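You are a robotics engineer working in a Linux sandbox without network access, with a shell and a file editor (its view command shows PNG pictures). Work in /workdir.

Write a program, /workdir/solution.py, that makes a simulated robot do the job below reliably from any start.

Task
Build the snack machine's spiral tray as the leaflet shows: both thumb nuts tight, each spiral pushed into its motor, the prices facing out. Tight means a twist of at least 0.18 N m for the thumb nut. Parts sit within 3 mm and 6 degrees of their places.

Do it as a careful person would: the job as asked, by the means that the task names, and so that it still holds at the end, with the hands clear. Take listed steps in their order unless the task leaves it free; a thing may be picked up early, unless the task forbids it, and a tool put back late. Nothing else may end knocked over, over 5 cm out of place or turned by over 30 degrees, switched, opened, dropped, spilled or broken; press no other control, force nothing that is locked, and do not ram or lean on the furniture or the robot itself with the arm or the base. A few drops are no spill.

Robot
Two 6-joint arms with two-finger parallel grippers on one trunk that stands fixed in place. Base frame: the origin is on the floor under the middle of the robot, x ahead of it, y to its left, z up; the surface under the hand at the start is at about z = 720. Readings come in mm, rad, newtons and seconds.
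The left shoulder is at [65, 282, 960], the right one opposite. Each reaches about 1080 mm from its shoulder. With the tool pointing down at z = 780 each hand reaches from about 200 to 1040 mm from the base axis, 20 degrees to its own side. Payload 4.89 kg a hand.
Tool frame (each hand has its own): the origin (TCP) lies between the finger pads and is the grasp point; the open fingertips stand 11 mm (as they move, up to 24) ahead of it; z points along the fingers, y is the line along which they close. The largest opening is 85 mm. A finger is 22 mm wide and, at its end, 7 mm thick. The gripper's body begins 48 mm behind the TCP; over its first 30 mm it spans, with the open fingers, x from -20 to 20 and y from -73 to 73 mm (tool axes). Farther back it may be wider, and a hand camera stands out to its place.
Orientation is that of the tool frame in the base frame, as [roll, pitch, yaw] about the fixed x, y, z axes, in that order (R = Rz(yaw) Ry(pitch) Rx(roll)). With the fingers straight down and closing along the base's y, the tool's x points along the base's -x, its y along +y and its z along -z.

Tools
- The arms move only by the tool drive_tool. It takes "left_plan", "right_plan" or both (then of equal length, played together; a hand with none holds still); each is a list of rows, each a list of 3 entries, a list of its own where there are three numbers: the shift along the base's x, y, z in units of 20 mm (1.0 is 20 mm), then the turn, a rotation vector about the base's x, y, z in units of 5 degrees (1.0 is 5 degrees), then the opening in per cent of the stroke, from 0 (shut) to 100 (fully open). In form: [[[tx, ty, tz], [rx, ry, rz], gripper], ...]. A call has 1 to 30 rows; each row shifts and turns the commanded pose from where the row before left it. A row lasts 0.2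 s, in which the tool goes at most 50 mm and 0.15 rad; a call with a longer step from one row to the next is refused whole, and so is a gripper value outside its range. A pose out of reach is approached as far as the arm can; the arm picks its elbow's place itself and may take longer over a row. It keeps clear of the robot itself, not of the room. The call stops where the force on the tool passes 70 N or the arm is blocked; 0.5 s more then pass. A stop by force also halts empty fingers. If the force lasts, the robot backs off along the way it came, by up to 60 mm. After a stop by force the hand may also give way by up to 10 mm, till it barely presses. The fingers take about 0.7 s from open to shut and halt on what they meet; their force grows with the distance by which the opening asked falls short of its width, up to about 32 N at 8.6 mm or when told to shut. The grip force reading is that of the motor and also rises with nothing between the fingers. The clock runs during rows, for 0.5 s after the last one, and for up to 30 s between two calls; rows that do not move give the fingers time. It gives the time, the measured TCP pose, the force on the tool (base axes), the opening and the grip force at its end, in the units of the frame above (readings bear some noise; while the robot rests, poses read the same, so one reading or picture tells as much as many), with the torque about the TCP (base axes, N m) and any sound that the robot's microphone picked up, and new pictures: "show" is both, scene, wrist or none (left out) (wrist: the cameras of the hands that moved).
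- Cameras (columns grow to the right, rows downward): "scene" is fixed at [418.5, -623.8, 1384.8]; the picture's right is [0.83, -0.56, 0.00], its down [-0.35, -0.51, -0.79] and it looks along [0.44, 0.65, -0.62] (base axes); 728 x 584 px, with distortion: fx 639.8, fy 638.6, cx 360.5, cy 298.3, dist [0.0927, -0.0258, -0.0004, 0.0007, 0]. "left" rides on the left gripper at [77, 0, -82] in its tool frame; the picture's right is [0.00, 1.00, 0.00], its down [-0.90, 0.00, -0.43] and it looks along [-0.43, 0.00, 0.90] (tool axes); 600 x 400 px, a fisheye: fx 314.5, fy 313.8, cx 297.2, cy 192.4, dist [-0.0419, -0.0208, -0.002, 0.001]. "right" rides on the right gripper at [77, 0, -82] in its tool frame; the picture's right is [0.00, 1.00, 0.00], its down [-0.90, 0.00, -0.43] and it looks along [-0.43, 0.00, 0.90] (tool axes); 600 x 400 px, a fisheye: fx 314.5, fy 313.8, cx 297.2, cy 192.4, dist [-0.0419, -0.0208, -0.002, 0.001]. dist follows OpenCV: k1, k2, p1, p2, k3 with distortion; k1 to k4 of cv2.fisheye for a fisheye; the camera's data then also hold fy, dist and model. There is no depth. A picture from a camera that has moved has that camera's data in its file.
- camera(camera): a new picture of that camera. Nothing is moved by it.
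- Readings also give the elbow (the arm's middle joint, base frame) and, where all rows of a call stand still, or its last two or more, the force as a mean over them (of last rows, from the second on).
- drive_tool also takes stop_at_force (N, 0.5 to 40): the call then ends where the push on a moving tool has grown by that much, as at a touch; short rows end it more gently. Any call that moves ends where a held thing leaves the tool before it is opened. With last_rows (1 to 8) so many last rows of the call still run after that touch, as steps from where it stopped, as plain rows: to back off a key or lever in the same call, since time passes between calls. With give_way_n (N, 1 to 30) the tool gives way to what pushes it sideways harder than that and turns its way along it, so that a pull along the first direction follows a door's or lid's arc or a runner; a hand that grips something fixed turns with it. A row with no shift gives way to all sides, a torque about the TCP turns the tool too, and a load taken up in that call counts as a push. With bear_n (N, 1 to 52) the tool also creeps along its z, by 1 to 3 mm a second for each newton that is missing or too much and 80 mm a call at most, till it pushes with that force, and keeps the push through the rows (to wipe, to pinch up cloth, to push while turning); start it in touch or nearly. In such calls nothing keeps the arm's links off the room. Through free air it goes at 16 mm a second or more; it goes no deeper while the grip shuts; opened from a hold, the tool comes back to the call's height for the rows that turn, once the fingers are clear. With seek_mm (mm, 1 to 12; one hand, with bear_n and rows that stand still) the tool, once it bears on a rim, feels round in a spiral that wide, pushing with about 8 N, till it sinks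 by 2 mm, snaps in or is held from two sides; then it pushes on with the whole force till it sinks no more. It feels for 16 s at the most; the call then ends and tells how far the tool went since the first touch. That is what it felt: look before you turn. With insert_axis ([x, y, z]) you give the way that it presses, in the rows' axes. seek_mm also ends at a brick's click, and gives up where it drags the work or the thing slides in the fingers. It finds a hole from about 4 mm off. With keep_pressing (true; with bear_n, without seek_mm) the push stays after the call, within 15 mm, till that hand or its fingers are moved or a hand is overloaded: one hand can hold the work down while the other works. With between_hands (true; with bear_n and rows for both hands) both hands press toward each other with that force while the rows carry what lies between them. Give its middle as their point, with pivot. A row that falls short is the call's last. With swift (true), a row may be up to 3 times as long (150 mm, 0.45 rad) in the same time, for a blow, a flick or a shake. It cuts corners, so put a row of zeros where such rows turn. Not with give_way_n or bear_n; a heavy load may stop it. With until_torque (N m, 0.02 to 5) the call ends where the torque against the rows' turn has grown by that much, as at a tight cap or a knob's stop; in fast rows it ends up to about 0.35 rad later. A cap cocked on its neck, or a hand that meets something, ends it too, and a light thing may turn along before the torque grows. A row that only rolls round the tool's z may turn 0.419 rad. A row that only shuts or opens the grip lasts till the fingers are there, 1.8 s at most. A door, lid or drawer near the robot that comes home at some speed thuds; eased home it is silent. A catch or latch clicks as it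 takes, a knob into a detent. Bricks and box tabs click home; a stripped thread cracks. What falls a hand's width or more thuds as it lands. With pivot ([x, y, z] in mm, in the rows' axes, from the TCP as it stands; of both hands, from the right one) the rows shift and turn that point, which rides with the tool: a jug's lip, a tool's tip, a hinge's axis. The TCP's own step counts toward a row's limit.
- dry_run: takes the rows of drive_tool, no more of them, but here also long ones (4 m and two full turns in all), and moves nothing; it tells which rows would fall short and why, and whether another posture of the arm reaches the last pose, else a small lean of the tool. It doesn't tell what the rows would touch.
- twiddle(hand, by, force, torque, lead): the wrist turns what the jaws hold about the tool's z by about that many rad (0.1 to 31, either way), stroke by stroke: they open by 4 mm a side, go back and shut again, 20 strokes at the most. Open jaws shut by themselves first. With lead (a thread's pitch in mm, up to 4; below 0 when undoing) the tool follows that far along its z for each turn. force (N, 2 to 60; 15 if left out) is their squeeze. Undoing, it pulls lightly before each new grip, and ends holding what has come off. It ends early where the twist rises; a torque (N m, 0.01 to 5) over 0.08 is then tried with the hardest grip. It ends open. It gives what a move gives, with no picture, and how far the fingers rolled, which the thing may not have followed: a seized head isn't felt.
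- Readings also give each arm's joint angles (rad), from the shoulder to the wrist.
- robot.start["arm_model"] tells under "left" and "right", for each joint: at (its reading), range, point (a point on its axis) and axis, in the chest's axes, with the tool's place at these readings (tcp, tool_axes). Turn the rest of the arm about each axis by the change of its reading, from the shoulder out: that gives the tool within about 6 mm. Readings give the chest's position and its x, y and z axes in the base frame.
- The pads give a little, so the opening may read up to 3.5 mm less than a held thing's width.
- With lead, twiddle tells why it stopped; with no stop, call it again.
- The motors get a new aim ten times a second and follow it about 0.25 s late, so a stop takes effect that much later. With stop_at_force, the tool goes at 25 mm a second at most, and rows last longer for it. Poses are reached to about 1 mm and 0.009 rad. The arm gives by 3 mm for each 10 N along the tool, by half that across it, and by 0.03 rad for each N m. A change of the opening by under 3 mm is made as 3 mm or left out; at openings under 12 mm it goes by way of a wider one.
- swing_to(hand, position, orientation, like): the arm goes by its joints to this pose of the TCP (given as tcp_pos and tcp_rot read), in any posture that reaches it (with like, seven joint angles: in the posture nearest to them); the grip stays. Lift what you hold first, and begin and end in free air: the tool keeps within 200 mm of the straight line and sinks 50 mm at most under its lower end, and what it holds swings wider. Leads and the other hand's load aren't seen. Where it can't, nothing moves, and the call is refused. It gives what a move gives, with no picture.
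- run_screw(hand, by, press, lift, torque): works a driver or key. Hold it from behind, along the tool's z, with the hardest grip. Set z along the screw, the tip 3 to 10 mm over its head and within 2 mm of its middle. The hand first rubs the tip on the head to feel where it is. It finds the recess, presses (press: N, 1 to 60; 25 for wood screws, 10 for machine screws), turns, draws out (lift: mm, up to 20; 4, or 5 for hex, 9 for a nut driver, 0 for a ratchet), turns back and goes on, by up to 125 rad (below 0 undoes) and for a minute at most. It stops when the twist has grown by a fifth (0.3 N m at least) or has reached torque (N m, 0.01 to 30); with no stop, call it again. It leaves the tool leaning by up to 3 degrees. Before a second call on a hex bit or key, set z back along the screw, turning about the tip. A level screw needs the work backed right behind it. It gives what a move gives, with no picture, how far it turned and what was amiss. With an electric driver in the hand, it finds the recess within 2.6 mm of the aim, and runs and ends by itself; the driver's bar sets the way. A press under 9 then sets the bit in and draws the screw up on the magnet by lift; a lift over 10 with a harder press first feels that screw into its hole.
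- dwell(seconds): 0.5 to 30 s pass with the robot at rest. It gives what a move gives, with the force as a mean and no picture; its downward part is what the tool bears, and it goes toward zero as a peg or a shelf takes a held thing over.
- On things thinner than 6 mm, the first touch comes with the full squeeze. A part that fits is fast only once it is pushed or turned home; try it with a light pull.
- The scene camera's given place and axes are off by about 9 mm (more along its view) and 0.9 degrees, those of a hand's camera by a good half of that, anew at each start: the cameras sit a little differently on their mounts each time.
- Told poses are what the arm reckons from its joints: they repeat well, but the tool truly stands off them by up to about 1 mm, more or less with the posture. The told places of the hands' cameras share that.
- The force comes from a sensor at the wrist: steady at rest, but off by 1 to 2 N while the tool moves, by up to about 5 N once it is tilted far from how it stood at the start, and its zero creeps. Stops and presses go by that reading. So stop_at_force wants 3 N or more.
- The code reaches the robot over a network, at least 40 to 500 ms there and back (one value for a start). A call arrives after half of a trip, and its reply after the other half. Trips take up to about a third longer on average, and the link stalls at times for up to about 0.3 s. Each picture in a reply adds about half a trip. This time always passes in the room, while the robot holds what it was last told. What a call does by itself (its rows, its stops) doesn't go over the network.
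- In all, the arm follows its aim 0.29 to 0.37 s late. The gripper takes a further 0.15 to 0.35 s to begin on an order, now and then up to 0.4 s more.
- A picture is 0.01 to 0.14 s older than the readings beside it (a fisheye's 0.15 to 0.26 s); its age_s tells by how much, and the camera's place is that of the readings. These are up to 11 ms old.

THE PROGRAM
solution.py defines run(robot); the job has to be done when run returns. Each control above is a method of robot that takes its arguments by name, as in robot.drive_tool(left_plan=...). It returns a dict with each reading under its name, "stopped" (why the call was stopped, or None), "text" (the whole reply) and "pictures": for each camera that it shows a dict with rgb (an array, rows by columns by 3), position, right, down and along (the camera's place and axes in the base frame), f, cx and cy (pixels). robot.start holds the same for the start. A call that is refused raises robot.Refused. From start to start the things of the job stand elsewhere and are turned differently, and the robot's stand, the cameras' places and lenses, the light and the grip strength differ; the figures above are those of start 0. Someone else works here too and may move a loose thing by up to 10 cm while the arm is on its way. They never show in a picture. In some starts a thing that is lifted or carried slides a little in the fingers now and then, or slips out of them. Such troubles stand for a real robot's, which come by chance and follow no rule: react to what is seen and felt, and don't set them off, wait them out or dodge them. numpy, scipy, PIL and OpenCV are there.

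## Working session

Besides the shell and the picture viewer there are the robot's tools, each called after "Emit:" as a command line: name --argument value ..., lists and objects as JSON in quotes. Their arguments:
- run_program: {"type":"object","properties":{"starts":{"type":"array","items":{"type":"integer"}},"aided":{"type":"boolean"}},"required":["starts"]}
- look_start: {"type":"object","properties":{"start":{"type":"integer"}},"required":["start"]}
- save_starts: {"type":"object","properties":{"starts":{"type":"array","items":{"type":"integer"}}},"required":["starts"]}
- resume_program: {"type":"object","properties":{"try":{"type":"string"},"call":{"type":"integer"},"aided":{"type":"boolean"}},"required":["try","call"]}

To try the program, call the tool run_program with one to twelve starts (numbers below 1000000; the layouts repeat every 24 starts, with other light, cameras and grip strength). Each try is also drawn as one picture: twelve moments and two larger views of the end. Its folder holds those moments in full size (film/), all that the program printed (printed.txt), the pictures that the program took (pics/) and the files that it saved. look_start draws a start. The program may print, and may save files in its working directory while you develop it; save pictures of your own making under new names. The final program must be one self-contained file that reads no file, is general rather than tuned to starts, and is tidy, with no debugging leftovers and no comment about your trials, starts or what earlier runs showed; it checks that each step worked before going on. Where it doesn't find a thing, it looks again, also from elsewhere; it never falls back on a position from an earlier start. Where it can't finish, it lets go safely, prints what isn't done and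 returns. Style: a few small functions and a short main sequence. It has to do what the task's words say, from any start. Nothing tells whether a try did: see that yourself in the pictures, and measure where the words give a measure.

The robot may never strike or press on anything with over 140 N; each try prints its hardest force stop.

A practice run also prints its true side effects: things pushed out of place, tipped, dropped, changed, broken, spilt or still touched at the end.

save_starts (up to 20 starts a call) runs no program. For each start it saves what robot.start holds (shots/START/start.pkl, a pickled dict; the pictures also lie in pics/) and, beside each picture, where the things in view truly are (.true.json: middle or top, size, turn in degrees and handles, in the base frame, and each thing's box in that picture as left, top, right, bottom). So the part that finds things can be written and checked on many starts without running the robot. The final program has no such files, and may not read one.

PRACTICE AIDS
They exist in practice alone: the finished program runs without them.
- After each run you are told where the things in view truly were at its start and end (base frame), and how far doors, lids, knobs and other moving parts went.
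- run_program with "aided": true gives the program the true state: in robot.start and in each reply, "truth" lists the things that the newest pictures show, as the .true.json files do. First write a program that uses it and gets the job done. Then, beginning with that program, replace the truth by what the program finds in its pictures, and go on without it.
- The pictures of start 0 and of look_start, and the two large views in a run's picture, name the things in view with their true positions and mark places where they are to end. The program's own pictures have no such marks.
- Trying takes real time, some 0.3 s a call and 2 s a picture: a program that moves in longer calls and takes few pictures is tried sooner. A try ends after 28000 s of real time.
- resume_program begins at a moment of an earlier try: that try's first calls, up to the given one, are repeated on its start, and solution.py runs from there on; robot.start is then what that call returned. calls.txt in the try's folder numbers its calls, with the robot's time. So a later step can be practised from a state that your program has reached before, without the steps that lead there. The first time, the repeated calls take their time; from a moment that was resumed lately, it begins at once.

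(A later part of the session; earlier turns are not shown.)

Emit:
run_program --starts '[5,6,8,12,15,17,18,20,21,23,31,9]'

```text
start 5: the program ran to its end; ended at 3273 s after 1313 calls; force stops 0; side effects: none; picture: runs/025_start5/film.png
truly, at the start (base frame, mm): spiral tray middle [834.0, 195.0, 763.0], turned -94.0 degrees; spiral motor middle [998.0, -124.0, 748.0], turned -137.0 degrees; spiral motor middle [912.0, -239.0, 748.0], turned 93.0 degrees; spiral motor middle [832.0, -210.0, 748.0], turned 23.0 degrees; spiral motor middle [759.0, -174.0, 748.0], turned 105.0 degrees; clamp bar middle [630.0, 252.0, 726.0], turned -98.0 degrees; wire spiral middle [750.0, 514.0, 750.0], turned -179.0 degrees; wire spiral middle [830.0, 516.0, 750.0], turned -179.0 degrees; wire spiral middle [910.0, 517.0, 750.0], turned -179.0 degrees; wire spiral middle [990.0, 519.0, 750.0], turned -179.0 degrees; lane divider middle [621.0, -140.0, 754.0], turned -9.0 degrees; lane divider middle [656.0, -146.0, 754.0], turned -9.0 degrees; lane divider middle [690.0, -151.0, 754.0], turned -9.0 degrees; blue price tag middle [899.0, -42.0, 744.0], turned -95.0 degrees; purple price tag middle [931.0, -135.0, 744.0], turned -95.0 degrees; orange price tag middle [891.0, -132.0, 744.0], turned -95.0 degrees
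truly, at the end (base frame, mm): spiral tray middle [703.0, 197.0, 763.0], turned -94.0 degrees; spiral motor middle [805.0, 303.0, 754.0], turned -94.0 degrees; spiral motor middle [790.0, 78.0, 754.0], turned -94.0 degrees; spiral motor middle [795.0, 153.0, 754.0], turned -94.0 degrees; spiral motor middle [801.0, 228.0, 754.0], turned -94.0 degrees; clamp bar middle [798.0, 190.0, 788.0], turned 86.0 degrees; wire spiral middle [718.0, 307.0, 750.0], turned -93.0 degrees; wire spiral middle [713.0, 233.0, 750.0], turned -94.0 degrees; wire spiral middle [708.0, 158.0, 750.0], turned -94.0 degrees; wire spiral middle [703.0, 84.0, 750.0], turned -94.0 degrees; lane divider middle [696.0, 273.0, 752.0], turned 86.0 degrees; lane divider middle [691.0, 197.0, 752.0], turned 86.0 degrees; lane divider middle [686.0, 123.0, 752.0], turned 86.0 degrees; blue price tag middle [602.0, 315.0, 742.0], turned -94.0 degrees; purple price tag middle [598.0, 241.0, 742.0], turned -94.0 degrees; orange price tag middle [593.0, 167.0, 742.0], turned -94.0 degrees
.   0.1  0.  -0.   0.  -0. ]; pur 0.43 [-0.5  0.6  2.  -0.  -2.1 -0. ]; ..14..; tra 0.48 [ 0.  -0.  -0.5  0.   0.   0. ]; tra 0.58 [ 0.5 -0.4 -0.9  0.   0.  -0.1]; tra 0.39 [-0.3 -0.9 -0.3  0.  -0.  -0.4]; tra 0.53 [-0.3 -0.6 -0.9  0.   0.   0.2] 
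3188 c1285 p366 settle [597.2 247.8 783.6] err [-0.2 -0.7 -0.3 -0.1  0.   0.3] 
3190 c1286 p366 feel [ -0.   -0.  -25.7] left 16.9 F [-1.  -0.8  0. ] M [ 15. -21.  -1.] gap 4.8 
3207 c1287 p366 read  the right tool went since the first touch: [0.4, -0.3, -1.3] 
3207 c1287 p366 seek [597.4 246.9 773. ] F [-1.7 -6.   7.7] 
3208 c1289 p367 sight pur 0.41 [ 0.   0.1  0.   0.  -0.  -0. ]; pur 0.49 [ 5.4 -0.3 -3.7 -0.   6.3 -0.1]; ..14..; tra 0.53 [-0.   0.  -0.7  0.   0.  -0. ]; tra 0.56 [-0.1  0.2 -0.9  0.   0.  -0.1]; tra 0.54 [-0.7 -0.4  0.  -0.   0.  -0.2]; tra 0.55 [-0.9 -1.  -0.  -0.   0.  -0. ] 
3217 c1294 p367 settle [597.5 244.1 785.4] err [ 0.1  0.   0.3  0.3 -0.  -0.3] 
3219 c1295 p367 feel [ -0.   -0.  -26.3] left 16.3 F [-2.  -1.1  0.9] M [ 12. -24.   4.] gap 4.8 
3225 c1296 p367 read stopped in row 2 (right hand): it sank and bears again, or is held from two sides; the com the right tool went since the first touch: [0.3, -2.9, -6.4] 
3225 c1296 p367 seek [598.1 241.2 769.3] F [-1.3 -0.1  0.7] 
3239 c1302 p369 tray tra 0.59 [-0.  -0.   0.2 -0.  -0.   0. ]; tra 0.61 [-0.3 -0.5  0.3 -0.  -0.  -0.1]; tra 0.61 [-0.2 -0.2  0.1 -0.  -0.   0. ] tray[702.4 196.9 720.3] y-3.8 up1.00
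3239 c1302 p369 examine (purple tag[597.8 241.9 742. ] y-3.5 up1.00, 0.58) moved [ 0.8  0.4 -0.2 -0.  -0.   0.2]
3265 c1311 p373 tray tra 0.58 [ 0.   0.   0.2  0.  -0.1 -0. ]; tra 0.60 [ 0.2  0.3  0.2  0.  -0.  -0. ]; tra 0.45 [-0.7  0.5 -0.1  0.  -0.1  0.1] tray[702.6 197.2 720.2] y-3.8 up1.00
3265 c1311 p373 spiral above 0.61 [-0.5 -0.8  0.3  0.1  0.8  0.2]
3265 c1311 p373 spiral above 0.60 [-0.5 -0.1  0.8 -7.1  0.6 -0.1]
3265 c1311 p373 spiral above 0.59 [-0.1  0.3  0.4 -6.4  0.7 -0.2]
3265 c1311 p373 spiral above 0.60 [-0.4  1.3  0.9 -5.1  0.6 -0.5]
3265 c1311 p373 divider above 0.76 [-0.2  0.6  0.1  1.5 -0.1 -0. ]
3265 c1311 p373 divider above 0.74 [ 0.3 -0.2  0.  -0.3  0.1  0. ]
3265 c1311 p373 divider above 0.73 [ 0.1  0.8  0.1  0.7 -0.   0.1]
3265 c1311 p373 blue tag above 0.64 [ 0.  -0.9  0.3 -0.1  0.7  0.4]
3265 c1311 p373 orange tag above 0.55 [0.4 0.4 0.4 0.  1.7 0.1]
3265 c1311 p373 green tag above 0.57 [ 0.7 -0.3  0.5 -0.1 -1.8 -0.6]
3265 c1311 p373 purple tag above 0.62 [ 1.  -0.2  0.3 -0.6  0.2  0.6]
The tray is built.

start 6: the program ran to its end; ended at 897 s after 311 calls; force stops 0; side effects: vt bar on the floor; picture: runs/025_start6/film.png
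truly, at the start (base frame, mm): spiral tray middle [811.0, 175.0, 763.0], turned -90.0 degrees; spiral motor middle [792.0, -61.0, 748.0], turned -112.0 degrees; spiral motor middle [732.0, -253.0, 748.0], turned 63.0 degrees; spiral motor middle [811.0, -187.0, 748.0], turned -137.0 degrees; spiral motor middle [832.0, -271.0, 748.0], turned 62.0 degrees; clamp bar middle [633.0, 126.0, 726.0], turned 103.0 degrees; wire spiral middle [641.0, 522.0, 750.0], turned -179.0 degrees; wire spiral middle [721.0, 523.0, 750.0], turned -179.0 degrees; wire spiral middle [801.0, 524.0, 750.0], turned -179.0 degrees; wire spiral middle [881.0, 525.0, 750.0], turned -179.0 degrees; lane divider middle [634.0, -121.0, 754.0], turned -2.0 degrees; lane divider middle [669.0, -122.0, 754.0], turned -2.0 degrees; lane divider middle [704.0, -123.0, 754.0], turned -2.0 degrees; blue price tag middle [893.0, -47.0, 744.0], turned -78.0 degrees; purple price tag middle [952.0, -126.0, 744.0], turned -78.0 degrees; orange price tag middle [913.0, -135.0, 744.0], turned -78.0 degrees
truly, at the end (base frame, mm): spiral tray middle [811.0, 175.0, 763.0], turned -90.0 degrees; spiral motor middle [792.0, -61.0, 748.0], turned -112.0 degrees; spiral motor middle [732.0, -253.0, 748.0], turned 63.0 degrees; spiral motor middle [811.0, -187.0, 748.0], turned -137.0 degrees; spiral motor middle [832.0, -271.0, 748.0], turned 62.0 degrees; clamp bar middle [445.0, 215.0, 6.0], turned -125.0 degrees; wire spiral middle [641.0, 522.0, 750.0], turned -179.0 degrees; wire spiral middle [721.0, 523.0, 750.0], turned -179.0 degrees; wire spiral middle [801.0, 524.0, 750.0], turned -179.0 degrees; wire spiral middle [881.0, 525.0, 750.0], turned -179.0 degrees; lane divider middle [634.0, -121.0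, 754.0], turned -2.0 degrees; lane divider middle [669.0, -122.0, 754.0], turned -2.0 degrees; lane divider middle [704.0, -123.0, 754.0], turned -2.0 degrees; blue price tag middle [893.0, -47.0, 744.0], turned -78.0 degrees; purple price tag middle [952.0, -126.0, 744.0], turned -78.0 degrees; orange price tag middle [913.0, -135.0, 744.0], turned -78.0 degrees
[ 0.  0. 12.]
 749 c263 p111 tray tra 0.69 [0.  0.  0.1 0.1 0.  0. ]; tra 0.71 [0.1 0.1 0.1 0.  0.1 0.1]; tra 0.71 [0.1 0.1 0.1 0.  0.1 0.1] tray[810.4 176.4 720.1] y0.1 up1.00
 749 c263 p111 examine (bar[708.4 146.7 720.8] y179.9 up-0.35, 0.49) moved [ 0.2 -2.3  0.9 -0.   0.  -0.1]
 749 c263 p111 plan hop 13.4 right w12 goal[ 0.  0. 12.] y180 >> hop 1.7 left w30 goal[ 0.  0. 12.] y180 at [ 0.  48.6 19.8] tilt 25 at [31.5 -5.   0. ] [5s]
 766 c266 p112 bar above 0.00 [-0.9  0.  -0.  -0.  -0.   0. ]
Trouble: the bar has been moved.
 808 c291 p123 tray tra 0.63 [-0.  -0.  -0.2  0.1 -0.  -0. ]; tra 0.63 [-0.  -0.2 -0.3  0.  -0.  -0.1]; tra 0.63 [-0.1 -0.2 -0.3  0.   0.  -0.1] tray[810.4 176.1 719.7] y0.1 up1.00
 824 c299 p127 search (bar[709.  153.  731.7] y0.2 up0.28, 0.41) [19s]
 824 c299 p127 survey 
    tray[810.4 176.1 719.7] y0.1 up1.00
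    leaflet[1010.4  178.7  719.6] y1.6 up1.00
    bar[708.1 149.2 719.9] y179.9 up-0.35
    divider[ 704.7 -122.6  753.1] y88.0 up1.00
    divider[ 669.6 -121.5  753.5] y88.0 up1.00
    divider[ 634.8 -120.4  752.7] y88.1 up1.00
    blue tag[894.2 -45.8 743.1] y12.7 up1.00
    purple tag[ 952.8 -125.4  742.9] y12.1 up1.00
    orange tag[ 913.3 -134.   743.5] y12.2 up1.00
    green tag[933.8 -37.4 742.2] y12.2 up1.00
    motor[ 832.1 -270.1  746.7] y151.9 up1.00
    motor[ 732.3 -252.3  746.7] y153.0 up1.00
    motor[ 811.6 -185.9  747.2] y-47.3 up1.00
    motor[792.9 -60.6 747.1] y-21.9 up1.00
    nut[1050.3 -183.8  726.3] y0.0 up1.00
    nut[963.5  76.1 727.3] y0.2 up1.00
    spiral[640.3 530.9 750.2] y-88.8 up0.98
    spiral[720.4 532.3 750.3] y-88.7 up0.99
    spiral[879.9 534.5 750.6] y-88.7 up1.00
    spiral[799.6 533.4 750.7] y-88.4 up1.00 [30s]
 824 c299 p127 === install bar [ 0.  0. 12.]
 869 c304 p129 tray tra 0.68 [0.  0.  0.  0.1 0.1 0. ]; tra 0.70 [-0.   0.2 -0.   0.   0.1  0.1]; tra 0.70 [-0.   0.2 -0.   0.   0.1  0.1] tray[810.4 176.4 720. ] y0.1 up1.00
 869 c304 p129 examine (bar[708.3 152.  720.9] y179.9 up-0.35, 0.48) moved [ 0.2  2.6  0.6 -0.   0.  -0. ]
 869 c304 p129 plan hop 13.4 right w12 goal[ 0.  0. 12.] y0 >> hop 0.5 left w30 goal[ 0.  0. 12.] y0 at [ 0.   0.  19.8] tilt 25 at [31.5 53.5  0. ] [5s]
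 886 c307 p130 bar above 0.00 [-3.4 -1.2 -0.  -0.  -0.  -0.1]
Trouble: the bar has been moved.
Not done: the same step failed again and again. Still to fit: motor, motor, motor, motor, bar, nut, nut, spiral, spiral, spiral, spiral, divider, divider, divider, blue tag, purple tag, orange tag, green tag

start 8: the program ran to its end; ended at 2174 s after 910 calls; force stops 0; side effects: none; picture: runs/025_start8/film.png
truly, at the start (base frame, mm): spiral tray middle [816.0, 175.0, 763.0], turned -99.0 degrees; spiral motor middle [1019.0, -175.0, 748.0], turned 19.0 degrees; spiral motor middle [780.0, -71.0, 748.0], turned 8.0 degrees; spiral motor middle [930.0, -226.0, 748.0], turned -160.0 degrees; spiral motor middle [798.0, -140.0, 748.0], turned 72.0 degrees; clamp bar middle [628.0, 165.0, 726.0], turned -92.0 degrees; wire spiral middle [689.0, 507.0, 750.0], turned 171.0 degrees; wire spiral middle [768.0, 495.0, 750.0], turned 171.0 degrees; wire spiral middle [847.0, 483.0, 750.0], turned 171.0 degrees; wire spiral middle [926.0, 471.0, 750.0], turned 171.0 degrees; lane divider middle [628.0, -136.0, 754.0], turned 2.0 degrees; lane divider middle [663.0, -135.0, 754.0], turned 2.0 degrees; lane divider middle [698.0, -134.0, 754.0], turned 2.0 degrees; blue price tag middle [896.0, -52.0, 744.0], turned -92.0 degrees; purple price tag middle [933.0, -144.0, 744.0], turned -92.0 degrees; orange price tag middle [893.0, -142.0, 744.0], turned -92.0 degrees
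truly, at the end (base frame, mm): spiral tray middle [716.0, 176.0, 763.0], turned -98.0 degrees; spiral motor middle [804.0, 126.0, 754.0], turned -98.0 degrees; spiral motor middle [826.0, 275.0, 754.0], turned -98.0 degrees; spiral motor middle [794.0, 52.0, 754.0], turned -98.0 degrees; spiral motor middle [815.0, 200.0, 754.0], turned -98.0 degrees; clamp bar middle [811.0, 164.0, 788.0], turned -98.0 degrees; wire spiral middle [729.0, 213.0, 751.0], turned -98.0 degrees; wire spiral middle [740.0, 285.0, 751.0], turned -98.0 degrees; wire spiral middle [718.0, 137.0, 750.0], turned -98.0 degrees; wire spiral middle [708.0, 64.0, 750.0], turned -99.0 degrees; lane divider middle [693.0, 104.0, 752.0], turned 82.0 degrees; lane divider middle [704.0, 178.0, 752.0], turned 82.0 degrees; lane divider middle [714.0, 252.0, 752.0], turned -98.0 degrees; blue price tag middle [625.0, 303.0, 742.0], turned -98.0 degrees; purple price tag middle [614.0, 229.0, 742.0], turned -98.0 degrees; orange price tag middle [603.0, 155.0, 742.0], turned -98.0 degrees
0 c868 p234 === install green tag [-108.  -112.5   22. ]
2089 c872 p236 examine (green tag[934.7 -53.6 743.1] y-2.2 up1.00, 0.70) moved [ 0.5  0.2 -0.2 -0.  -0.   0. ]
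2089 c872 p236 plan hop 2.1 right w52 goal[-108.  -112.5   22. ] y0 tilt 15 at [-2.9 -0.  22.6] 
2093 c874 p237 green tag above 0.72 [-0.1  0.8 -0.  -0.   0.   0.1]
2100 c879 p237 settle [931.6 -52.7 787.7] err [-0.6 -0.6 -0.   0.2  0.1  0.3] 
2101 c880 p237 feel [  0.   0. -22.] left -0.1 F [-0.4  0.1 -0.2] M [ 0. -7.  0.] gap 60.7 
2104 c882 p237 jaws gap 52.1 F [-0.4  0.   0.3] 
2109 c885 p238 sight gre 0.70 [-0.2  0.6 -0.   0.  -0.   0. ]; gre 0.74 [-1.   0.5  0.7  0.  -0.   0. ]; tra 0.69 [-0.   0.  -0.4 -0.  -0.   0. ]; tra 0.70 [-0.4  0.3 -0.1 -0.   0.   0.1]; tra 0.69 [-0.5  0.4 -0.2 -0.   0.   0.1] 
2111 c887 p239 sight gre 0.72 [-0.1  0.5 -0.   0.   0.   0. ]; gre 0.75 [-0.8  0.5  0.9 -0.   0.4  0. ]; tra 0.70 [-0.  -0.   0.1 -0.   0.  -0. ]; tra 0.70 [ 0.1 -0.1  0.1 -0.1  0.  -0.1]; tra 0.71 [ 0.  -0.   0.1 -0.1  0.  -0. ] 
2118 c892 p239 settle [587.5  80.3 784.8] err [ 1.  -0.8  0.3 -0.1 -0.2 -0. ] 
2121 c893 p239 feel [ -0.   -0.  -26.3] left 5.2 F [-0.3  0.3  0.5] M [ -4. -10.  -2.] gap 52.1 
2135 c899 p241 tray tra 0.56 [ 0.  -0.  -0.4  0.1 -0.  -0. ]; tra 0.59 [ 0.3 -0.4 -0.2  0.  -0.1 -0.1]; tra 0.53 [-0.  -0.3 -0.5  0.  -0.   0. ]; tra 0.59 [-0.8 -1.  -0.3  0.  -0.1 -0. ] tray[714.2 176.  719.8] y-8.2 up1.00
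2135 c899 p241 examine (green tag[591.4  79.7 741.3] y-8.4 up1.00, 0.60) moved [ 0.2 -0.4 -0.3 -0.  -0.  -0.2]
2163 c908 p245 tray tra 0.53 [ 0.   0.   0.1 -0.1  0.   0. ]; tra 0.56 [-0.1  0.4  0.2 -0.1 -0.1  0.3]; tra 0.42 [-1.8  1.  -1.5  0.1  0.1  0.6]; tra 0.57 [-1.1 -0.6  0.2 -0.1 -0.1  0.4] tray[714.1 176.4 720.2] y-7.9 up1.00
2163 c908 p245 spiral above 0.55 [ 0.2  0.2 -0.8 -2.9  0.5 -0. ]
2163 c908 p245 spiral above 0.57 [-0.   0.3  0.  -7.5  0.9 -0.3]
2163 c908 p245 spiral above 0.62 [-0.2  0.1  0.8 -2.8  0.4  0. ]
2163 c908 p245 spiral above 0.60 [-0.2  0.6  1.  -1.3  0.2 -0.7]
2163 c908 p245 divider above 0.71 [-0.3  0.7 -0.3  1.4 -0.3 -0.2]
2163 c908 p245 divider above 0.76 [ 0.2  0.2 -1.1 -0.4 -0.2 -0.3]
2163 c908 p245 divider above 0.73 [-0.2  0.  -1.   0.9 -0.2  0. ]
2163 c908 p245 blue tag above 0.53 [-0.3  1.2 -1.3  0.9  0.5  0.7]
2163 c908 p245 purple tag above 0.68 [-0.6  0.4 -1.1 -0.2  1.1 -0.5]
2163 c908 p245 orange tag above 0.56 [-1.7  0.4  0.2  0.5  5.8 -0.4]
2163 c908 p245 green tag above 0.58 [ 0.1 -0.6 -0.  -0.5  1.4  0.2]
The tray is built.

start 12: the program ran to its end; ended at 3210 s after 1154 calls; force stops 0; side effects: none; picture: runs/025_start12/film.png
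truly, at the start (base frame, mm): spiral tray middle [774.0, 122.0, 763.0], turned -81.0 degrees; spiral motor middle [769.0, -274.0, 748.0], turned -101.0 degrees; spiral motor middle [783.0, -390.0, 748.0], turned -77.0 degrees; spiral motor middle [574.0, -172.0, 748.0], turned -109.0 degrees; spiral motor middle [937.0, -255.0, 748.0], turned 20.0 degrees; clamp bar middle [589.0, 96.0, 726.0], turned -88.0 degrees; wire spiral middle [622.0, 422.0, 750.0], turned -175.0 degrees; wire spiral middle [701.0, 430.0, 750.0], turned -175.0 degrees; wire spiral middle [781.0, 437.0, 750.0], turned -175.0 degrees; wire spiral middle [861.0, 444.0, 750.0], turned -175.0 degrees; lane divider middle [689.0, -149.0, 754.0], turned 3.0 degrees; lane divider middle [723.0, -148.0, 754.0], turned 3.0 degrees; lane divider middle [758.0, -146.0, 754.0], turned 3.0 degrees; blue price tag middle [828.0, -107.0, 744.0], turned -90.0 degrees; purple price tag middle [868.0, -197.0, 744.0], turned -90.0 degrees; orange price tag middle [828.0, -197.0, 744.0], turned -90.0 degrees
truly, at the end (base frame, mm): spiral tray middle [716.0, 120.0, 763.0], turned -82.0 degrees; spiral motor middle [814.0, 96.0, 754.0], turned -82.0 degrees; spiral motor middle [826.0, 22.0, 754.0], turned -82.0 degrees; spiral motor middle [793.0, 245.0, 754.0], turned -81.0 degrees; spiral motor middle [804.0, 170.0, 754.0], turned -82.0 degrees; clamp bar middle [810.0, 133.0, 788.0], turned -82.0 degrees; wire spiral middle [718.0, 157.0, 751.0], turned -82.0 degrees; wire spiral middle [707.0, 231.0, 750.0], turned -81.0 degrees; wire spiral middle [729.0, 82.0, 750.0], turned -81.0 degrees; wire spiral middle [740.0, 9.0, 750.0], turned -81.0 degrees; lane divider middle [703.0, 118.0, 752.0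], turned 98.0 degrees; lane divider middle [692.0, 192.0, 752.0], turned 99.0 degrees; lane divider middle [714.0, 44.0, 752.0], turned -82.0 degrees; blue price tag middle [592.0, 216.0, 742.0], turned -82.0 degrees; purple price tag middle [603.0, 141.0, 742.0], turned -81.0 degrees; orange price tag middle [614.0, 67.0, 742.0], turned -81.0 degrees
.6  736.6] y178.9 up-0.98, 0.40) moved [-1.8  3.   0.6  0.  -0.  -2. ]
3105 c1118 p330 search (green tag[ 870.  -108.2  742.8] y0.9 up0.96, 0.61) [11s]
3105 c1118 p330 plan hop 2.8 right w52 goal[-108.  -112.5   22. ] y0 tilt 1 at [-7.  -0.  24.6] 
3122 c1120 p331 green tag above 0.63 [ 0.   0.  -0.  -0.  -0.  -0.1]
3127 c1123 p331 settle [ 870.1 -108.8  790.4] err [-0.2  0.1  0.3 -0.1  0.3 -0. ] 
3130 c1124 p331 feel [ -0.    0.3 -22.3] left -0.1 F [-2.4  2.   0. ] M [-35. -29.   0.] gap 61.2 
3133 c1126 p331 jaws gap 51.9 F [-2.3  1.9  0.4] 
3138 c1129 p332 sight gre 0.68 [-0.2 -0.7 -0.   0.   0.  -0. ]; gre 0.71 [-0.6 -0.7  0.2  0.   0.1 -0. ]; tra 0.64 [ 0.  -0.   0.2  0.   0.1 -0. ]; tra 0.66 [ 0.4 -0.1  0.  -0.   0.  -0.1]; tra 0.66 [ 0.4 -0.1  0.1 -0.   0.  -0.1] 
3141 c1131 p333 sight gre 0.63 [-0.2 -0.5 -0.   0.   0.  -0. ]; gre 0.69 [-0.2 -0.5 -0.4  0.1  0.7 -0.1]; tra 0.57 [-0.   0.   0.3 -0.  -0.  -0. ]; tra 0.62 [-0.6  0.4  0.5 -0.1  0.   0. ]; tra 0.63 [-0.7  0.5  0.6 -0.   0.   0.1] 
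3149 c1136 p333 settle [617.3  -8.9 786.9] err [ 0.3 -0.4 -0.2 -0.3  0.2 -0.1] 
3153 c1137 p333 feel [ -0.   -0.  -25.8] left 4.8 F [-2.1  2.8  0.9] M [-23. -31. -14.] gap 51.9 
3168 c1143 p335 tray tra 0.55 [-0.  0. -0.  0. -0. -0.]; tra 0.55 [-0.2  0.1 -0.1  0.1 -0.1  0. ]; tra 0.49 [-2.3 -0.2  0.4  0.   0.1  0. ]; tra 0.39 [ 1.8 -1.6 -0.4  0.   0.  -0.6] tray[714.5 118.9 719.9] y8.4 up1.00
3168 c1143 p335 examine (green tag[624.1  -8.3 741.6] y8.1 up1.00, 0.56) moved [-0.  -0.1 -0.1  0.   0.  -0.3]
3198 c1152 p339 tray tra 0.52 [ 0. -0.  0. -0.  0. -0.]; tra 0.53 [ 0.3 -0.  -0.  -0.   0.1 -0.1]; tra 0.44 [-2.1 -0.4 -0.9  0.   0.  -0.2]; tra 0.55 [-0.5 -1.1  0.2 -0.  -0.1 -0.3] tray[714.8 118.9 720. ] y8.3 up1.00
3198 c1152 p339 spiral above 0.55 [-0.1  0.1 -0.   2.9  0.3 -0. ]
3198 c1152 p339 spiral above 0.57 [-0.3  0.8  0.2  3.4  0.  -0. ]
3198 c1152 p339 spiral above 0.55 [ 0.2 -0.3  0.1  8.5  1.2  0.6]
3198 c1152 p339 spiral above 0.58 [-0.3  0.5  0.7  2.  -0.  -0.1]
3198 c1152 p339 divider above 0.75 [-0.6  0.2 -0.4  0.1 -0.1  0.2]
3198 c1152 p339 divider above 0.73 [-0.7 -0.  -0.4  0.4 -0.1  0.1]
3198 c1152 p339 divider above 0.71 [-0.6  0.  -0.3 -0.2 -0.3 -0.1]
3198 c1152 p339 blue tag above 0.59 [-1.4  0.1 -1.3 -0.9  3.4  0.2]
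3198 c1152 p339 purple tag above 0.57 [-0.2 -0.3 -1.4 -0.4 -0.3  0.4]
3198 c1152 p339 orange tag above 0.45 [-1.  -0.2 -0.9 -0.3  1.8  0.1]
3198 c1152 p339 green tag above 0.51 [-0.4 -0.6 -0.4 -0.2  0.5 -0.6]
The tray is built.

start 15: the program ran to its end; ended at 2014 s after 828 calls; force stops 0; side effects: none; picture: runs/025_start15/film.png
truly, at the start (base frame, mm): spiral tray middle [804.0, 164.0, 763.0], turned -89.0 degrees; spiral motor middle [985.0, -146.0, 748.0], turned 133.0 degrees; spiral motor middle [749.0, -194.0, 748.0], turned 109.0 degrees; spiral motor middle [817.0, -152.0, 748.0], turned 145.0 degrees; spiral motor middle [824.0, -57.0, 748.0], turned -75.0 degrees; clamp bar middle [625.0, 128.0, 726.0], turned -87.0 degrees; wire spiral middle [670.0, 533.0, 750.0], turned 162.0 degrees; wire spiral middle [746.0, 509.0, 750.0], turned 162.0 degrees; wire spiral middle [823.0, 485.0, 750.0], turned 162.0 degrees; wire spiral middle [899.0, 461.0, 750.0], turned 162.0 degrees; lane divider middle [622.0, -103.0, 754.0], turned 0.0 degrees; lane divider middle [657.0, -104.0, 754.0], turned 0.0 degrees; lane divider middle [692.0, -104.0, 754.0], turned 0.0 degrees; blue price tag middle [886.0, -91.0, 744.0], turned -87.0 degrees; purple price tag middle [930.0, -179.0, 744.0], turned -87.0 degrees; orange price tag middle [890.0, -181.0, 744.0], turned -87.0 degrees
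truly, at the end (base frame, mm): spiral tray middle [696.0, 164.0, 763.0], turned -89.0 degrees; spiral motor middle [792.0, 52.0, 754.0], turned -89.0 degrees; spiral motor middle [791.0, 127.0, 754.0], turned -89.0 degrees; spiral motor middle [790.0, 203.0, 754.0], turned -89.0 degrees; spiral motor middle [789.0, 277.0, 754.0], turned -89.0 degrees; clamp bar middle [789.0, 166.0, 788.0], turned -89.0 degrees; wire spiral middle [705.0, 50.0, 750.0], turned -89.0 degrees; wire spiral middle [702.0, 275.0, 750.0], turned -88.0 degrees; wire spiral middle [703.0, 201.0, 750.0], turned -88.0 degrees; wire spiral middle [703.0, 126.0, 750.0], turned -89.0 degrees; lane divider middle [684.0, 89.0, 752.0], turned 91.0 degrees; lane divider middle [683.0, 164.0, 752.0], turned 91.0 degrees; lane divider middle [682.0, 239.0, 752.0], turned 91.0 degrees; blue price tag middle [586.0, 275.0, 742.0], turned -89.0 degrees; purple price tag middle [586.0, 199.0, 742.0], turned -89.0 degrees; orange price tag middle [587.0, 125.0, 742.0], turned -89.0 degrees

1921 c786 p201 === install green tag [-108.  -112.5   22. ]
1932 c790 p203 examine (green tag[925.3 -89.5 743.3] y2.5 up1.00, 0.73) moved [-0.2 -0.3 -0.1  0.  -0.   0.1]
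1932 c790 p203 plan hop 2.1 right w52 goal[-108.  -112.5   22. ] y0 tilt 15 at [-3.   0.  22.6] 
1936 c792 p204 green tag above 0.75 [ 0.8 -0.  -0.  -0.  -0.   0. ]
1942 c797 p204 settle [923.1 -89.7 788. ] err [-0.7  0.1  0.2 -0.4  0.1  0.1] 
1944 c798 p204 feel [  0.   -0.  -22.2] left -0.4 F [ 0.7  0.  -0.7] M [-5.  9.  0.] gap 60.8 
1946 c800 p204 jaws gap 52.1 F [ 0.6 -0.2  0. ] 
1952 c803 p205 sight gre 0.74 [-0.1 -0.4 -0.  -0.  -0.   0. ]; gre 0.75 [-0.4 -0.3  0.3 -0.   0.1  0. ]; tra 0.65 [ 0.  -0.   0.6  0.   0.1  0. ]; tra 0.67 [ 0.4 -0.3  0.4  0.   0.1 -0. ]; tra 0.67 [ 0.4 -0.3  0.3  0.   0.1 -0. ] 
1954 c805 p206 sight gre 0.74 [-0.1 -0.2 -0.  -0.   0.   0. ]; gre 0.74 [-0.  -0.2 -0.2 -0.   0.4  0. ]; tra 0.69 [-0.   0.   0.8  0.   0.  -0. ]; tra 0.70 [ 0.1 -0.1  0.8 -0.   0.  -0.1]; tra 0.68 [-0.   0.   0.8 -0.   0.  -0. ] 
1960 c810 p206 settle [584.5  49.5 785.3] err [ 0.2 -0.   0.1  0.1 -0.   0.2] 
1964 c811 p206 feel [ -0.   -0.  -26.1] left 4.5 F [1.  0.4 0.1] M [-10.  -1.  -6.] gap 52.1 
1977 c817 p208 tray tra 0.58 [-0.   0.   0.1 -0.  -0.  -0. ]; tra 0.58 [-0.4  0.2 -0.   0.1 -0.1  0. ]; tra 0.51 [-1.4 -0.3  0.5  0.  -0.1 -0.2]; tra 0.59 [ 0.6  1.4  0.   0.1 -0.   0.7] tray[694.5 163.4 720. ] y0.7 up1.00
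1977 c817 p208 examine (green tag[587.8  49.  741.9] y1.0 up1.00, 0.58) moved [-0.1 -0.5  0.2  0.   0.   0.3]
2004 c826 p212 tray tra 0.57 [ 0.   0.   0.1  0.  -0.1  0. ]; tra 0.57 [-0.   0.1  0.1  0.  -0.1  0. ]; tra 0.48 [-1.1  0.2  0.4  0.1 -0.   0.2]; tra 0.54 [ 0.4  1.5  0.1  0.  -0.1  0.8] tray[694.5 163.5 720.1] y0.7 up1.00
2004 c826 p212 spiral above 0.60 [ 0.   0.5  0.5 -2.1  0.2 -0.4]
2004 c826 p212 spiral above 0.58 [-0.4  0.2  1.6 -3.2  0.2 -0.4]
2004 c826 p212 spiral above 0.59 [-0.2  0.1  0.7  0.4 -0.1 -0.1]
2004 c826 p212 spiral above 0.55 [-0.2  0.5  0.6 -1.7 -0.2  0.1]
2004 c826 p212 divider above 0.79 [ 0.7 -0.2  0.2  0.1  0.1  0.2]
2004 c826 p212 divider above 0.80 [-0.   0.5  0.   0.7  0.1  0. ]
2004 c826 p212 divider above 0.75 [ 0.3  0.   0.1 -0.6 -0.   0.2]
2004 c826 p212 blue tag above 0.68 [ 0.6 -0.4  0.1  0.2  2.3  0.1]
2004 c826 p212 purple tag above 0.63 [-0.1 -0.2 -0.1  0.6  0.7 -0.3]
2004 c826 p212 orange tag above 0.53 [ 0.5  0.1  0.6 -0.   0.2 -0.2]
2004 c826 p212 green tag above 0.57 [-0.  -0.1  0.2  0.4 -0.1 -0.3]
The tray is built.

start 17: the program ran to its end; ended at 1954 s after 775 calls; force stops 0; side effects: none; picture: runs/025_start17/film.png
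truly, at the start (base frame, mm): spiral tray middle [817.0, 182.0, 763.0], turned -89.0 degrees; spiral motor middle [1028.0, -210.0, 748.0], turned 168.0 degrees; spiral motor middle [786.0, -234.0, 748.0], turned 77.0 degrees; spiral motor middle [888.0, -279.0, 748.0], turned -86.0 degrees; spiral motor middle [802.0, -26.0, 748.0], turned 23.0 degrees; clamp bar middle [665.0, 232.0, 726.0], turned -91.0 degrees; wire spiral middle [681.0, 532.0, 750.0], turned 171.0 degrees; wire spiral middle [760.0, 519.0, 750.0], turned 171.0 degrees; wire spiral middle [839.0, 506.0, 750.0], turned 171.0 degrees; wire spiral middle [918.0, 494.0, 750.0], turned 171.0 degrees; lane divider middle [625.0, -139.0, 754.0], turned 10.0 degrees; lane divider middle [659.0, -133.0, 754.0], turned 10.0 degrees; lane divider middle [694.0, -127.0, 754.0], turned 10.0 degrees; blue price tag middle [905.0, -41.0, 744.0], turned -82.0 degrees; purple price tag middle [957.0, -124.0, 744.0], turned -82.0 degrees; orange price tag middle [918.0, -130.0, 744.0], turned -82.0 degrees
truly, at the end (base frame, mm): spiral tray middle [775.0, 181.0, 763.0], turned -89.0 degrees; spiral motor middle [869.0, 219.0, 754.0], turned -90.0 degrees; spiral motor middle [870.0, 145.0, 754.0], turned -89.0 degrees; spiral motor middle [871.0, 69.0, 754.0], turned -89.0 degrees; spiral motor middle [868.0, 294.0, 754.0], turned -90.0 degrees; clamp bar middle [870.0, 181.0, 788.0], turned -89.0 degrees; wire spiral middle [783.0, 68.0, 750.0], turned -88.0 degrees; wire spiral middle [781.0, 216.0, 750.0], turned -88.0 degrees; wire spiral middle [781.0, 292.0, 750.0], turned -89.0 degrees; wire spiral middle [783.0, 143.0, 750.0], turned -89.0 degrees; lane divider middle [763.0, 106.0, 752.0],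 turned 91.0 degrees; lane divider middle [762.0, 181.0, 752.0], turned 91.0 degrees; lane divider middle [761.0, 257.0, 752.0], turned 91.0 degrees; blue price tag middle [665.0, 293.0, 742.0], turned -89.0 degrees; purple price tag middle [666.0, 217.0, 742.0], turned -89.0 degrees; orange price tag middle [667.0, 142.0, 742.0], turned -89.0 degrees
.1]
1870 c737 p192 === install green tag [-108.  -112.5   22. ]
1881 c741 p194 examine (green tag[945.2 -34.9 743.1] y8.0 up1.00, 0.78) moved [ 0.   0.3 -0.4  0.  -0.   0.9]
1881 c741 p194 plan hop 2.8 right w52 goal[-108.  -112.5   22. ] y0 tilt 15 at [-3.   0.  22.6] 
1884 c743 p195 green tag above 0.69 [ 0.2  0.4 -0.  -0.  -0.  -0.1]
1891 c748 p195 settle [942.4 -34.9 787.7] err [ 0.1 -0.3  0.6 -0.  -0.   0.2] 
1893 c749 p195 feel [  0.   -0.  -22.6] left -0.5 F [-0.5 -1.4  0.7] M [ 24. -10.   5.] gap 60.8 
1896 c751 p195 jaws gap 51.8 F [-0.4 -2.6  1.2] 
1901 c754 p196 sight gre 0.74 [-0.2  0.5 -0.   0.   0.  -0. ]; gre 0.77 [-0.7  0.5  0.5  0.  -0.1 -0. ]; tra 0.68 [-0.  -0.   0.3 -0.1 -0.   0. ]; tra 0.70 [-0.2 -0.4  0.5 -0.1  0.  -0. ]; tra 0.69 [-0.2 -0.3  0.5 -0.1  0.  -0. ] 
1903 c756 p197 sight gre 0.72 [-0.1  1.  -0.   0.   0.  -0. ]; gre 0.56 [ 1.1  1.   0.7  0.   8.9 -0.1]; tra 0.54 [-0.   0.   0.2  0.   0.  -0. ]; tra 0.65 [-0.3  0.6  0.4 -0.1  0.  -0.1]; tra 0.65 [-0.4  0.7  0.4 -0.1  0.  -0.1] 
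1905 c757 p197 settle [663.6  67.1 784.8] err [ 0.3 -0.  -0.1  0.1 -0.1 -0.1] 
1908 c758 p197 feel [ -0.   -0.  -25.9] left 5.2 F [ 0.5 -1.6  2. ] M [33.  0.  7.] gap 51.8 
1921 c764 p199 tray tra 0.51 [ 0.  -0.  -0.3  0.1 -0.1  0. ]; tra 0.59 [ 0.4 -0.6 -0.2  0.  -0.1 -0. ]; tra 0.51 [-0.4 -1.1  0.3 -0.1 -0.1 -0.3]; tra 0.60 [-0.5  1.1 -0.2 -0.  -0.1  0.5] tray[774.6 181.1 719.8] y0.6 up1.00
1921 c764 p199 examine (green tag[667.6  67.3 741.3] y0.5 up1.00, 0.55) moved [-0.1 -0.2 -0.3  0.   0.  -0. ]
1944 c773 p203 tray tra 0.53 [-0. -0.  0. -0. -0.  0.]; tra 0.58 [-0.3 -0.4  0.1  0.  -0.   0.2]; tra 0.61 [-0.5 -0.3  0.2  0.  -0.   0.1]; tra 0.60 [-0.7  0.8  0.2  0.1 -0.   0.7] tray[774.4 180.8 720.1] y0.7 up1.00
1944 c773 p203 spiral above 0.60 [-0.3 -0.5  0.4  0.6  0.6  0.4]
1944 c773 p203 spiral above 0.59 [-0.2  0.1 -0.1 -6.4 -0.4  0.1]
1944 c773 p203 spiral above 0.59 [-0.5 -0.2  0.7 -5.1 -0.1  0.1]
1944 c773 p203 spiral above 0.56 [-0.6  0.6  1.5 -5.4 -0.2 -0.6]
1944 c773 p203 divider above 0.72 [-0.2  0.5 -0.2 -3.5 -0.  -0.2]
1944 c773 p203 divider above 0.75 [ 0.1  0.4 -0.   0.5  0.1 -0.1]
1944 c773 p203 divider above 0.74 [-0.4  0.1 -0.  -0.9 -0.   0. ]
1944 c773 p203 blue tag above 0.50 [-0.2  0.9 -0.8  1.2  0.8  0.6]
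1944 c773 p203 purple tag above 0.55 [ 0.1 -0.1 -1.3 -0.6 -3.1  0.1]
1944 c773 p203 orange tag above 0.42 [ 0.2 -0.1 -0.4  0.4  0.2 -0.2]
1944 c773 p203 green tag above 0.46 [-0.3 -1.2 -1.  -0.7  0.4 -0.6]
The tray is built.

start 18: the program ran to its end; ended at 2279 s after 944 calls; force stops 0; side effects: none; picture: runs/025_start18/film.png
truly, at the start (base frame, mm): spiral tray middle [834.0, 181.0, 763.0], turned 85.0 degrees; spiral motor middle [764.0, -93.0, 748.0], turned -61.0 degrees; spiral motor middle [698.0, -289.0, 748.0], turned -134.0 degrees; spiral motor middle [773.0, -284.0, 748.0], turned -45.0 degrees; spiral motor middle [936.0, -304.0, 748.0], turned -61.0 degrees; clamp bar middle [617.0, 182.0, 726.0], turned -89.0 degrees; wire spiral middle [656.0, 477.0, 750.0], turned -177.0 degrees; wire spiral middle [736.0, 482.0, 750.0], turned -177.0 degrees; wire spiral middle [816.0, 486.0, 750.0], turned -177.0 degrees; wire spiral middle [896.0, 491.0, 750.0], turned -177.0 degrees; lane divider middle [620.0, -121.0, 754.0], turned 3.0 degrees; lane divider middle [655.0, -119.0, 754.0], turned 3.0 degrees; lane divider middle [690.0, -117.0, 754.0], turned 3.0 degrees; blue price tag middle [900.0, -106.0, 744.0], turned -90.0 degrees; purple price tag middle [940.0, -196.0, 744.0], turned -90.0 degrees; orange price tag middle [900.0, -196.0, 744.0], turned -90.0 degrees
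truly, at the end (base frame, mm): spiral tray middle [703.0, 182.0, 763.0], turned 86.0 degrees; spiral motor middle [600.0, 78.0, 754.0], turned 86.0 degrees; spiral motor middle [606.0, 152.0, 754.0], turned 86.0 degrees; spiral motor middle [612.0, 227.0, 754.0], turned 86.0 degrees; spiral motor middle [618.0, 302.0, 754.0], turned 86.0 degrees; clamp bar middle [609.0, 189.0, 788.0], turned -94.0 degrees; wire spiral middle [687.0, 74.0, 751.0], turned 87.0 degrees; wire spiral middle [692.0, 147.0, 750.0], turned 86.0 degrees; wire spiral middle [698.0, 221.0, 750.0], turned 86.0 degrees; wire spiral middle [704.0, 295.0, 750.0], turned 86.0 degrees; lane divider middle [722.0, 256.0, 752.0], turned 86.0 degrees; lane divider middle [716.0, 181.0, 752.0], turned 86.0 degrees; lane divider middle [710.0, 107.0, 752.0], turned 86.0 degrees; blue price tag middle [803.0, 62.0, 742.0], turned 86.0 degrees; purple price tag middle [808.0, 137.0, 742.0], turned 86.0 degrees; orange price tag middle [814.0, 211.0, 742.0], turned 86.0 degrees
02 c827 p229 survey 
    tray[704.3 182.  719.1] y175.7 up1.00
    leaflet[993.7  66.6 718.4] y2.7 up1.00
    green tag[ 944.7 -105.9  743.7] y-0.5 up0.97 [17s]
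2002 c827 p229 === install green tag [-108.  -112.5   22. ]
2025 c831 p231 examine (green tag[ 944.9 -105.8  743.7] y-0.6 up0.97, 0.75) moved [ 0.1  0.2  0.  -0.   0.  -0.1]
2025 c831 p231 plan hop inf None 
Trouble: the green tag is out of reach.
2057 c854 p242 tray tra 0.62 [0.  0.  0.  0.1 0.1 0. ]; tra 0.64 [ 0.4  0.5 -0.5  0.   0.1 -0. ]; tra 0.64 [ 0.5  0.5 -0.6  0.   0.1  0. ] tray[704.7 182.5 719.5] y175.6 up1.00
2086 c864 p246 search (green tag[ 944.8 -105.9  743.8] y-0.7 up0.97, 0.70) [12s]
2086 c864 p246 survey 
    tray[704.7 182.5 719.5] y175.6 up1.00
    leaflet[993.9  66.6 718.4] y2.7 up1.00
    green tag[ 944.8 -106.   743.7] y-0.7 up0.97 [15s]
2086 c864 p246 === install green tag [-108.  -112.5   22. ]
2107 c868 p248 examine (green tag[ 944.8 -106.   743.9] y-1.0 up0.97, 0.72) moved [ 0.  -0.1  0.2 -0.   0.  -0.3]
2107 c868 p248 plan hop inf None 
Trouble: the green tag is out of reach.
2140 c891 p259 tray tra 0.60 [-0.  -0.  -0.7  0.   0.1  0. ]; tra 0.63 [-0.3 -0.4 -0.3  0.   0.1  0. ]; tra 0.64 [-0.1 -0.4 -0.6  0.   0.1  0.1] tray[704.3 182.1 719.7] y175.7 up1.00
2168 c901 p263 search (green tag[ 944.9 -106.   743.7] y-0.7 up0.97, 0.73) [13s]
2168 c901 p263 survey 
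    tray[704.3 182.1 719.7] y175.7 up1.00
    leaflet[994.2  66.7 718.3] y2.7 up1.00
    green tag[ 944.9 -106.   743.5] y-0.7 up0.97 [15s]
2168 c901 p263 === install green tag [-108.  -112.5   22. ]
2190 c905 p265 examine (green tag[ 944.7 -105.6  743.5] y-0.8 up0.97, 0.72) moved [-0.2  0.4  0.  -0.  -0.  -0.1]
2190 c905 p265 plan hop inf None 
Trouble: the green tag is out of reach.
2222 c928 p276 tray tra 0.60 [ 0.  -0.  -0.5  0.1  0.1 -0. ]; tra 0.61 [ 0.2 -0.4 -1.   0.1  0.1  0. ]; tra 0.50 [ 1.  -0.4 -0.6  0.  -0.   0.2] tray[704.6 181.7 719. ] y175.7 up1.00
2250 c938 p280 search (green tag[ 944.8 -106.   743.4] y-0.8 up0.97, 0.72) [13s]
2250 c938 p280 survey 
    tray[704.6 181.7 719. ] y175.7 up1.00
    leaflet[994.1  66.7 718.4] y2.8 up1.00
    green tag[ 944.8 -106.   743.4] y-0.8 up0.97 [15s]
2250 c938 p280 === install green tag [-108.  -112.5   22. ]
2271 c942 p282 examine (green tag[ 944.8 -105.8  743.6] y-1.0 up0.97, 0.73) moved [-0.   0.3  0.2 -0.  -0.  -0.1]
2271 c942 p282 plan hop inf None 
Trouble: the green tag is out of reach.
Not done: the same step failed again and again. Still to fit: green tag

start 20: the program ran to its end; ended at 2058 s after 838 calls; force stops 0; side effects: none; picture: runs/025_start20/film.png
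truly, at the start (base frame, mm): spiral tray middle [828.0, 160.0, 763.0], turned -87.0 degrees; spiral motor middle [769.0, -44.0, 748.0], turned 124.0 degrees; spiral motor middle [1030.0, -96.0, 748.0], turned 163.0 degrees; spiral motor middle [774.0, -255.0, 748.0], turned -108.0 degrees; spiral motor middle [948.0, -261.0, 748.0], turned 97.0 degrees; clamp bar middle [650.0, 199.0, 726.0], turned -80.0 degrees; wire spiral middle [682.0, 484.0, 750.0], turned 175.0 degrees; wire spiral middle [762.0, 478.0, 750.0], turned 175.0 degrees; wire spiral middle [842.0, 471.0, 750.0], turned 175.0 degrees; wire spiral middle [978.0, 459.0, 749.0], turned 94.0 degrees; lane divider middle [615.0, -120.0, 754.0], turned -3.0 degrees; lane divider middle [650.0, -122.0, 754.0], turned -3.0 degrees; lane divider middle [685.0, -124.0, 754.0], turned -3.0 degrees; blue price tag middle [894.0, -76.0, 744.0], turned -82.0 degrees; purple price tag middle [946.0, -160.0, 744.0], turned -82.0 degrees; orange price tag middle [906.0, -165.0, 744.0], turned -82.0 degrees
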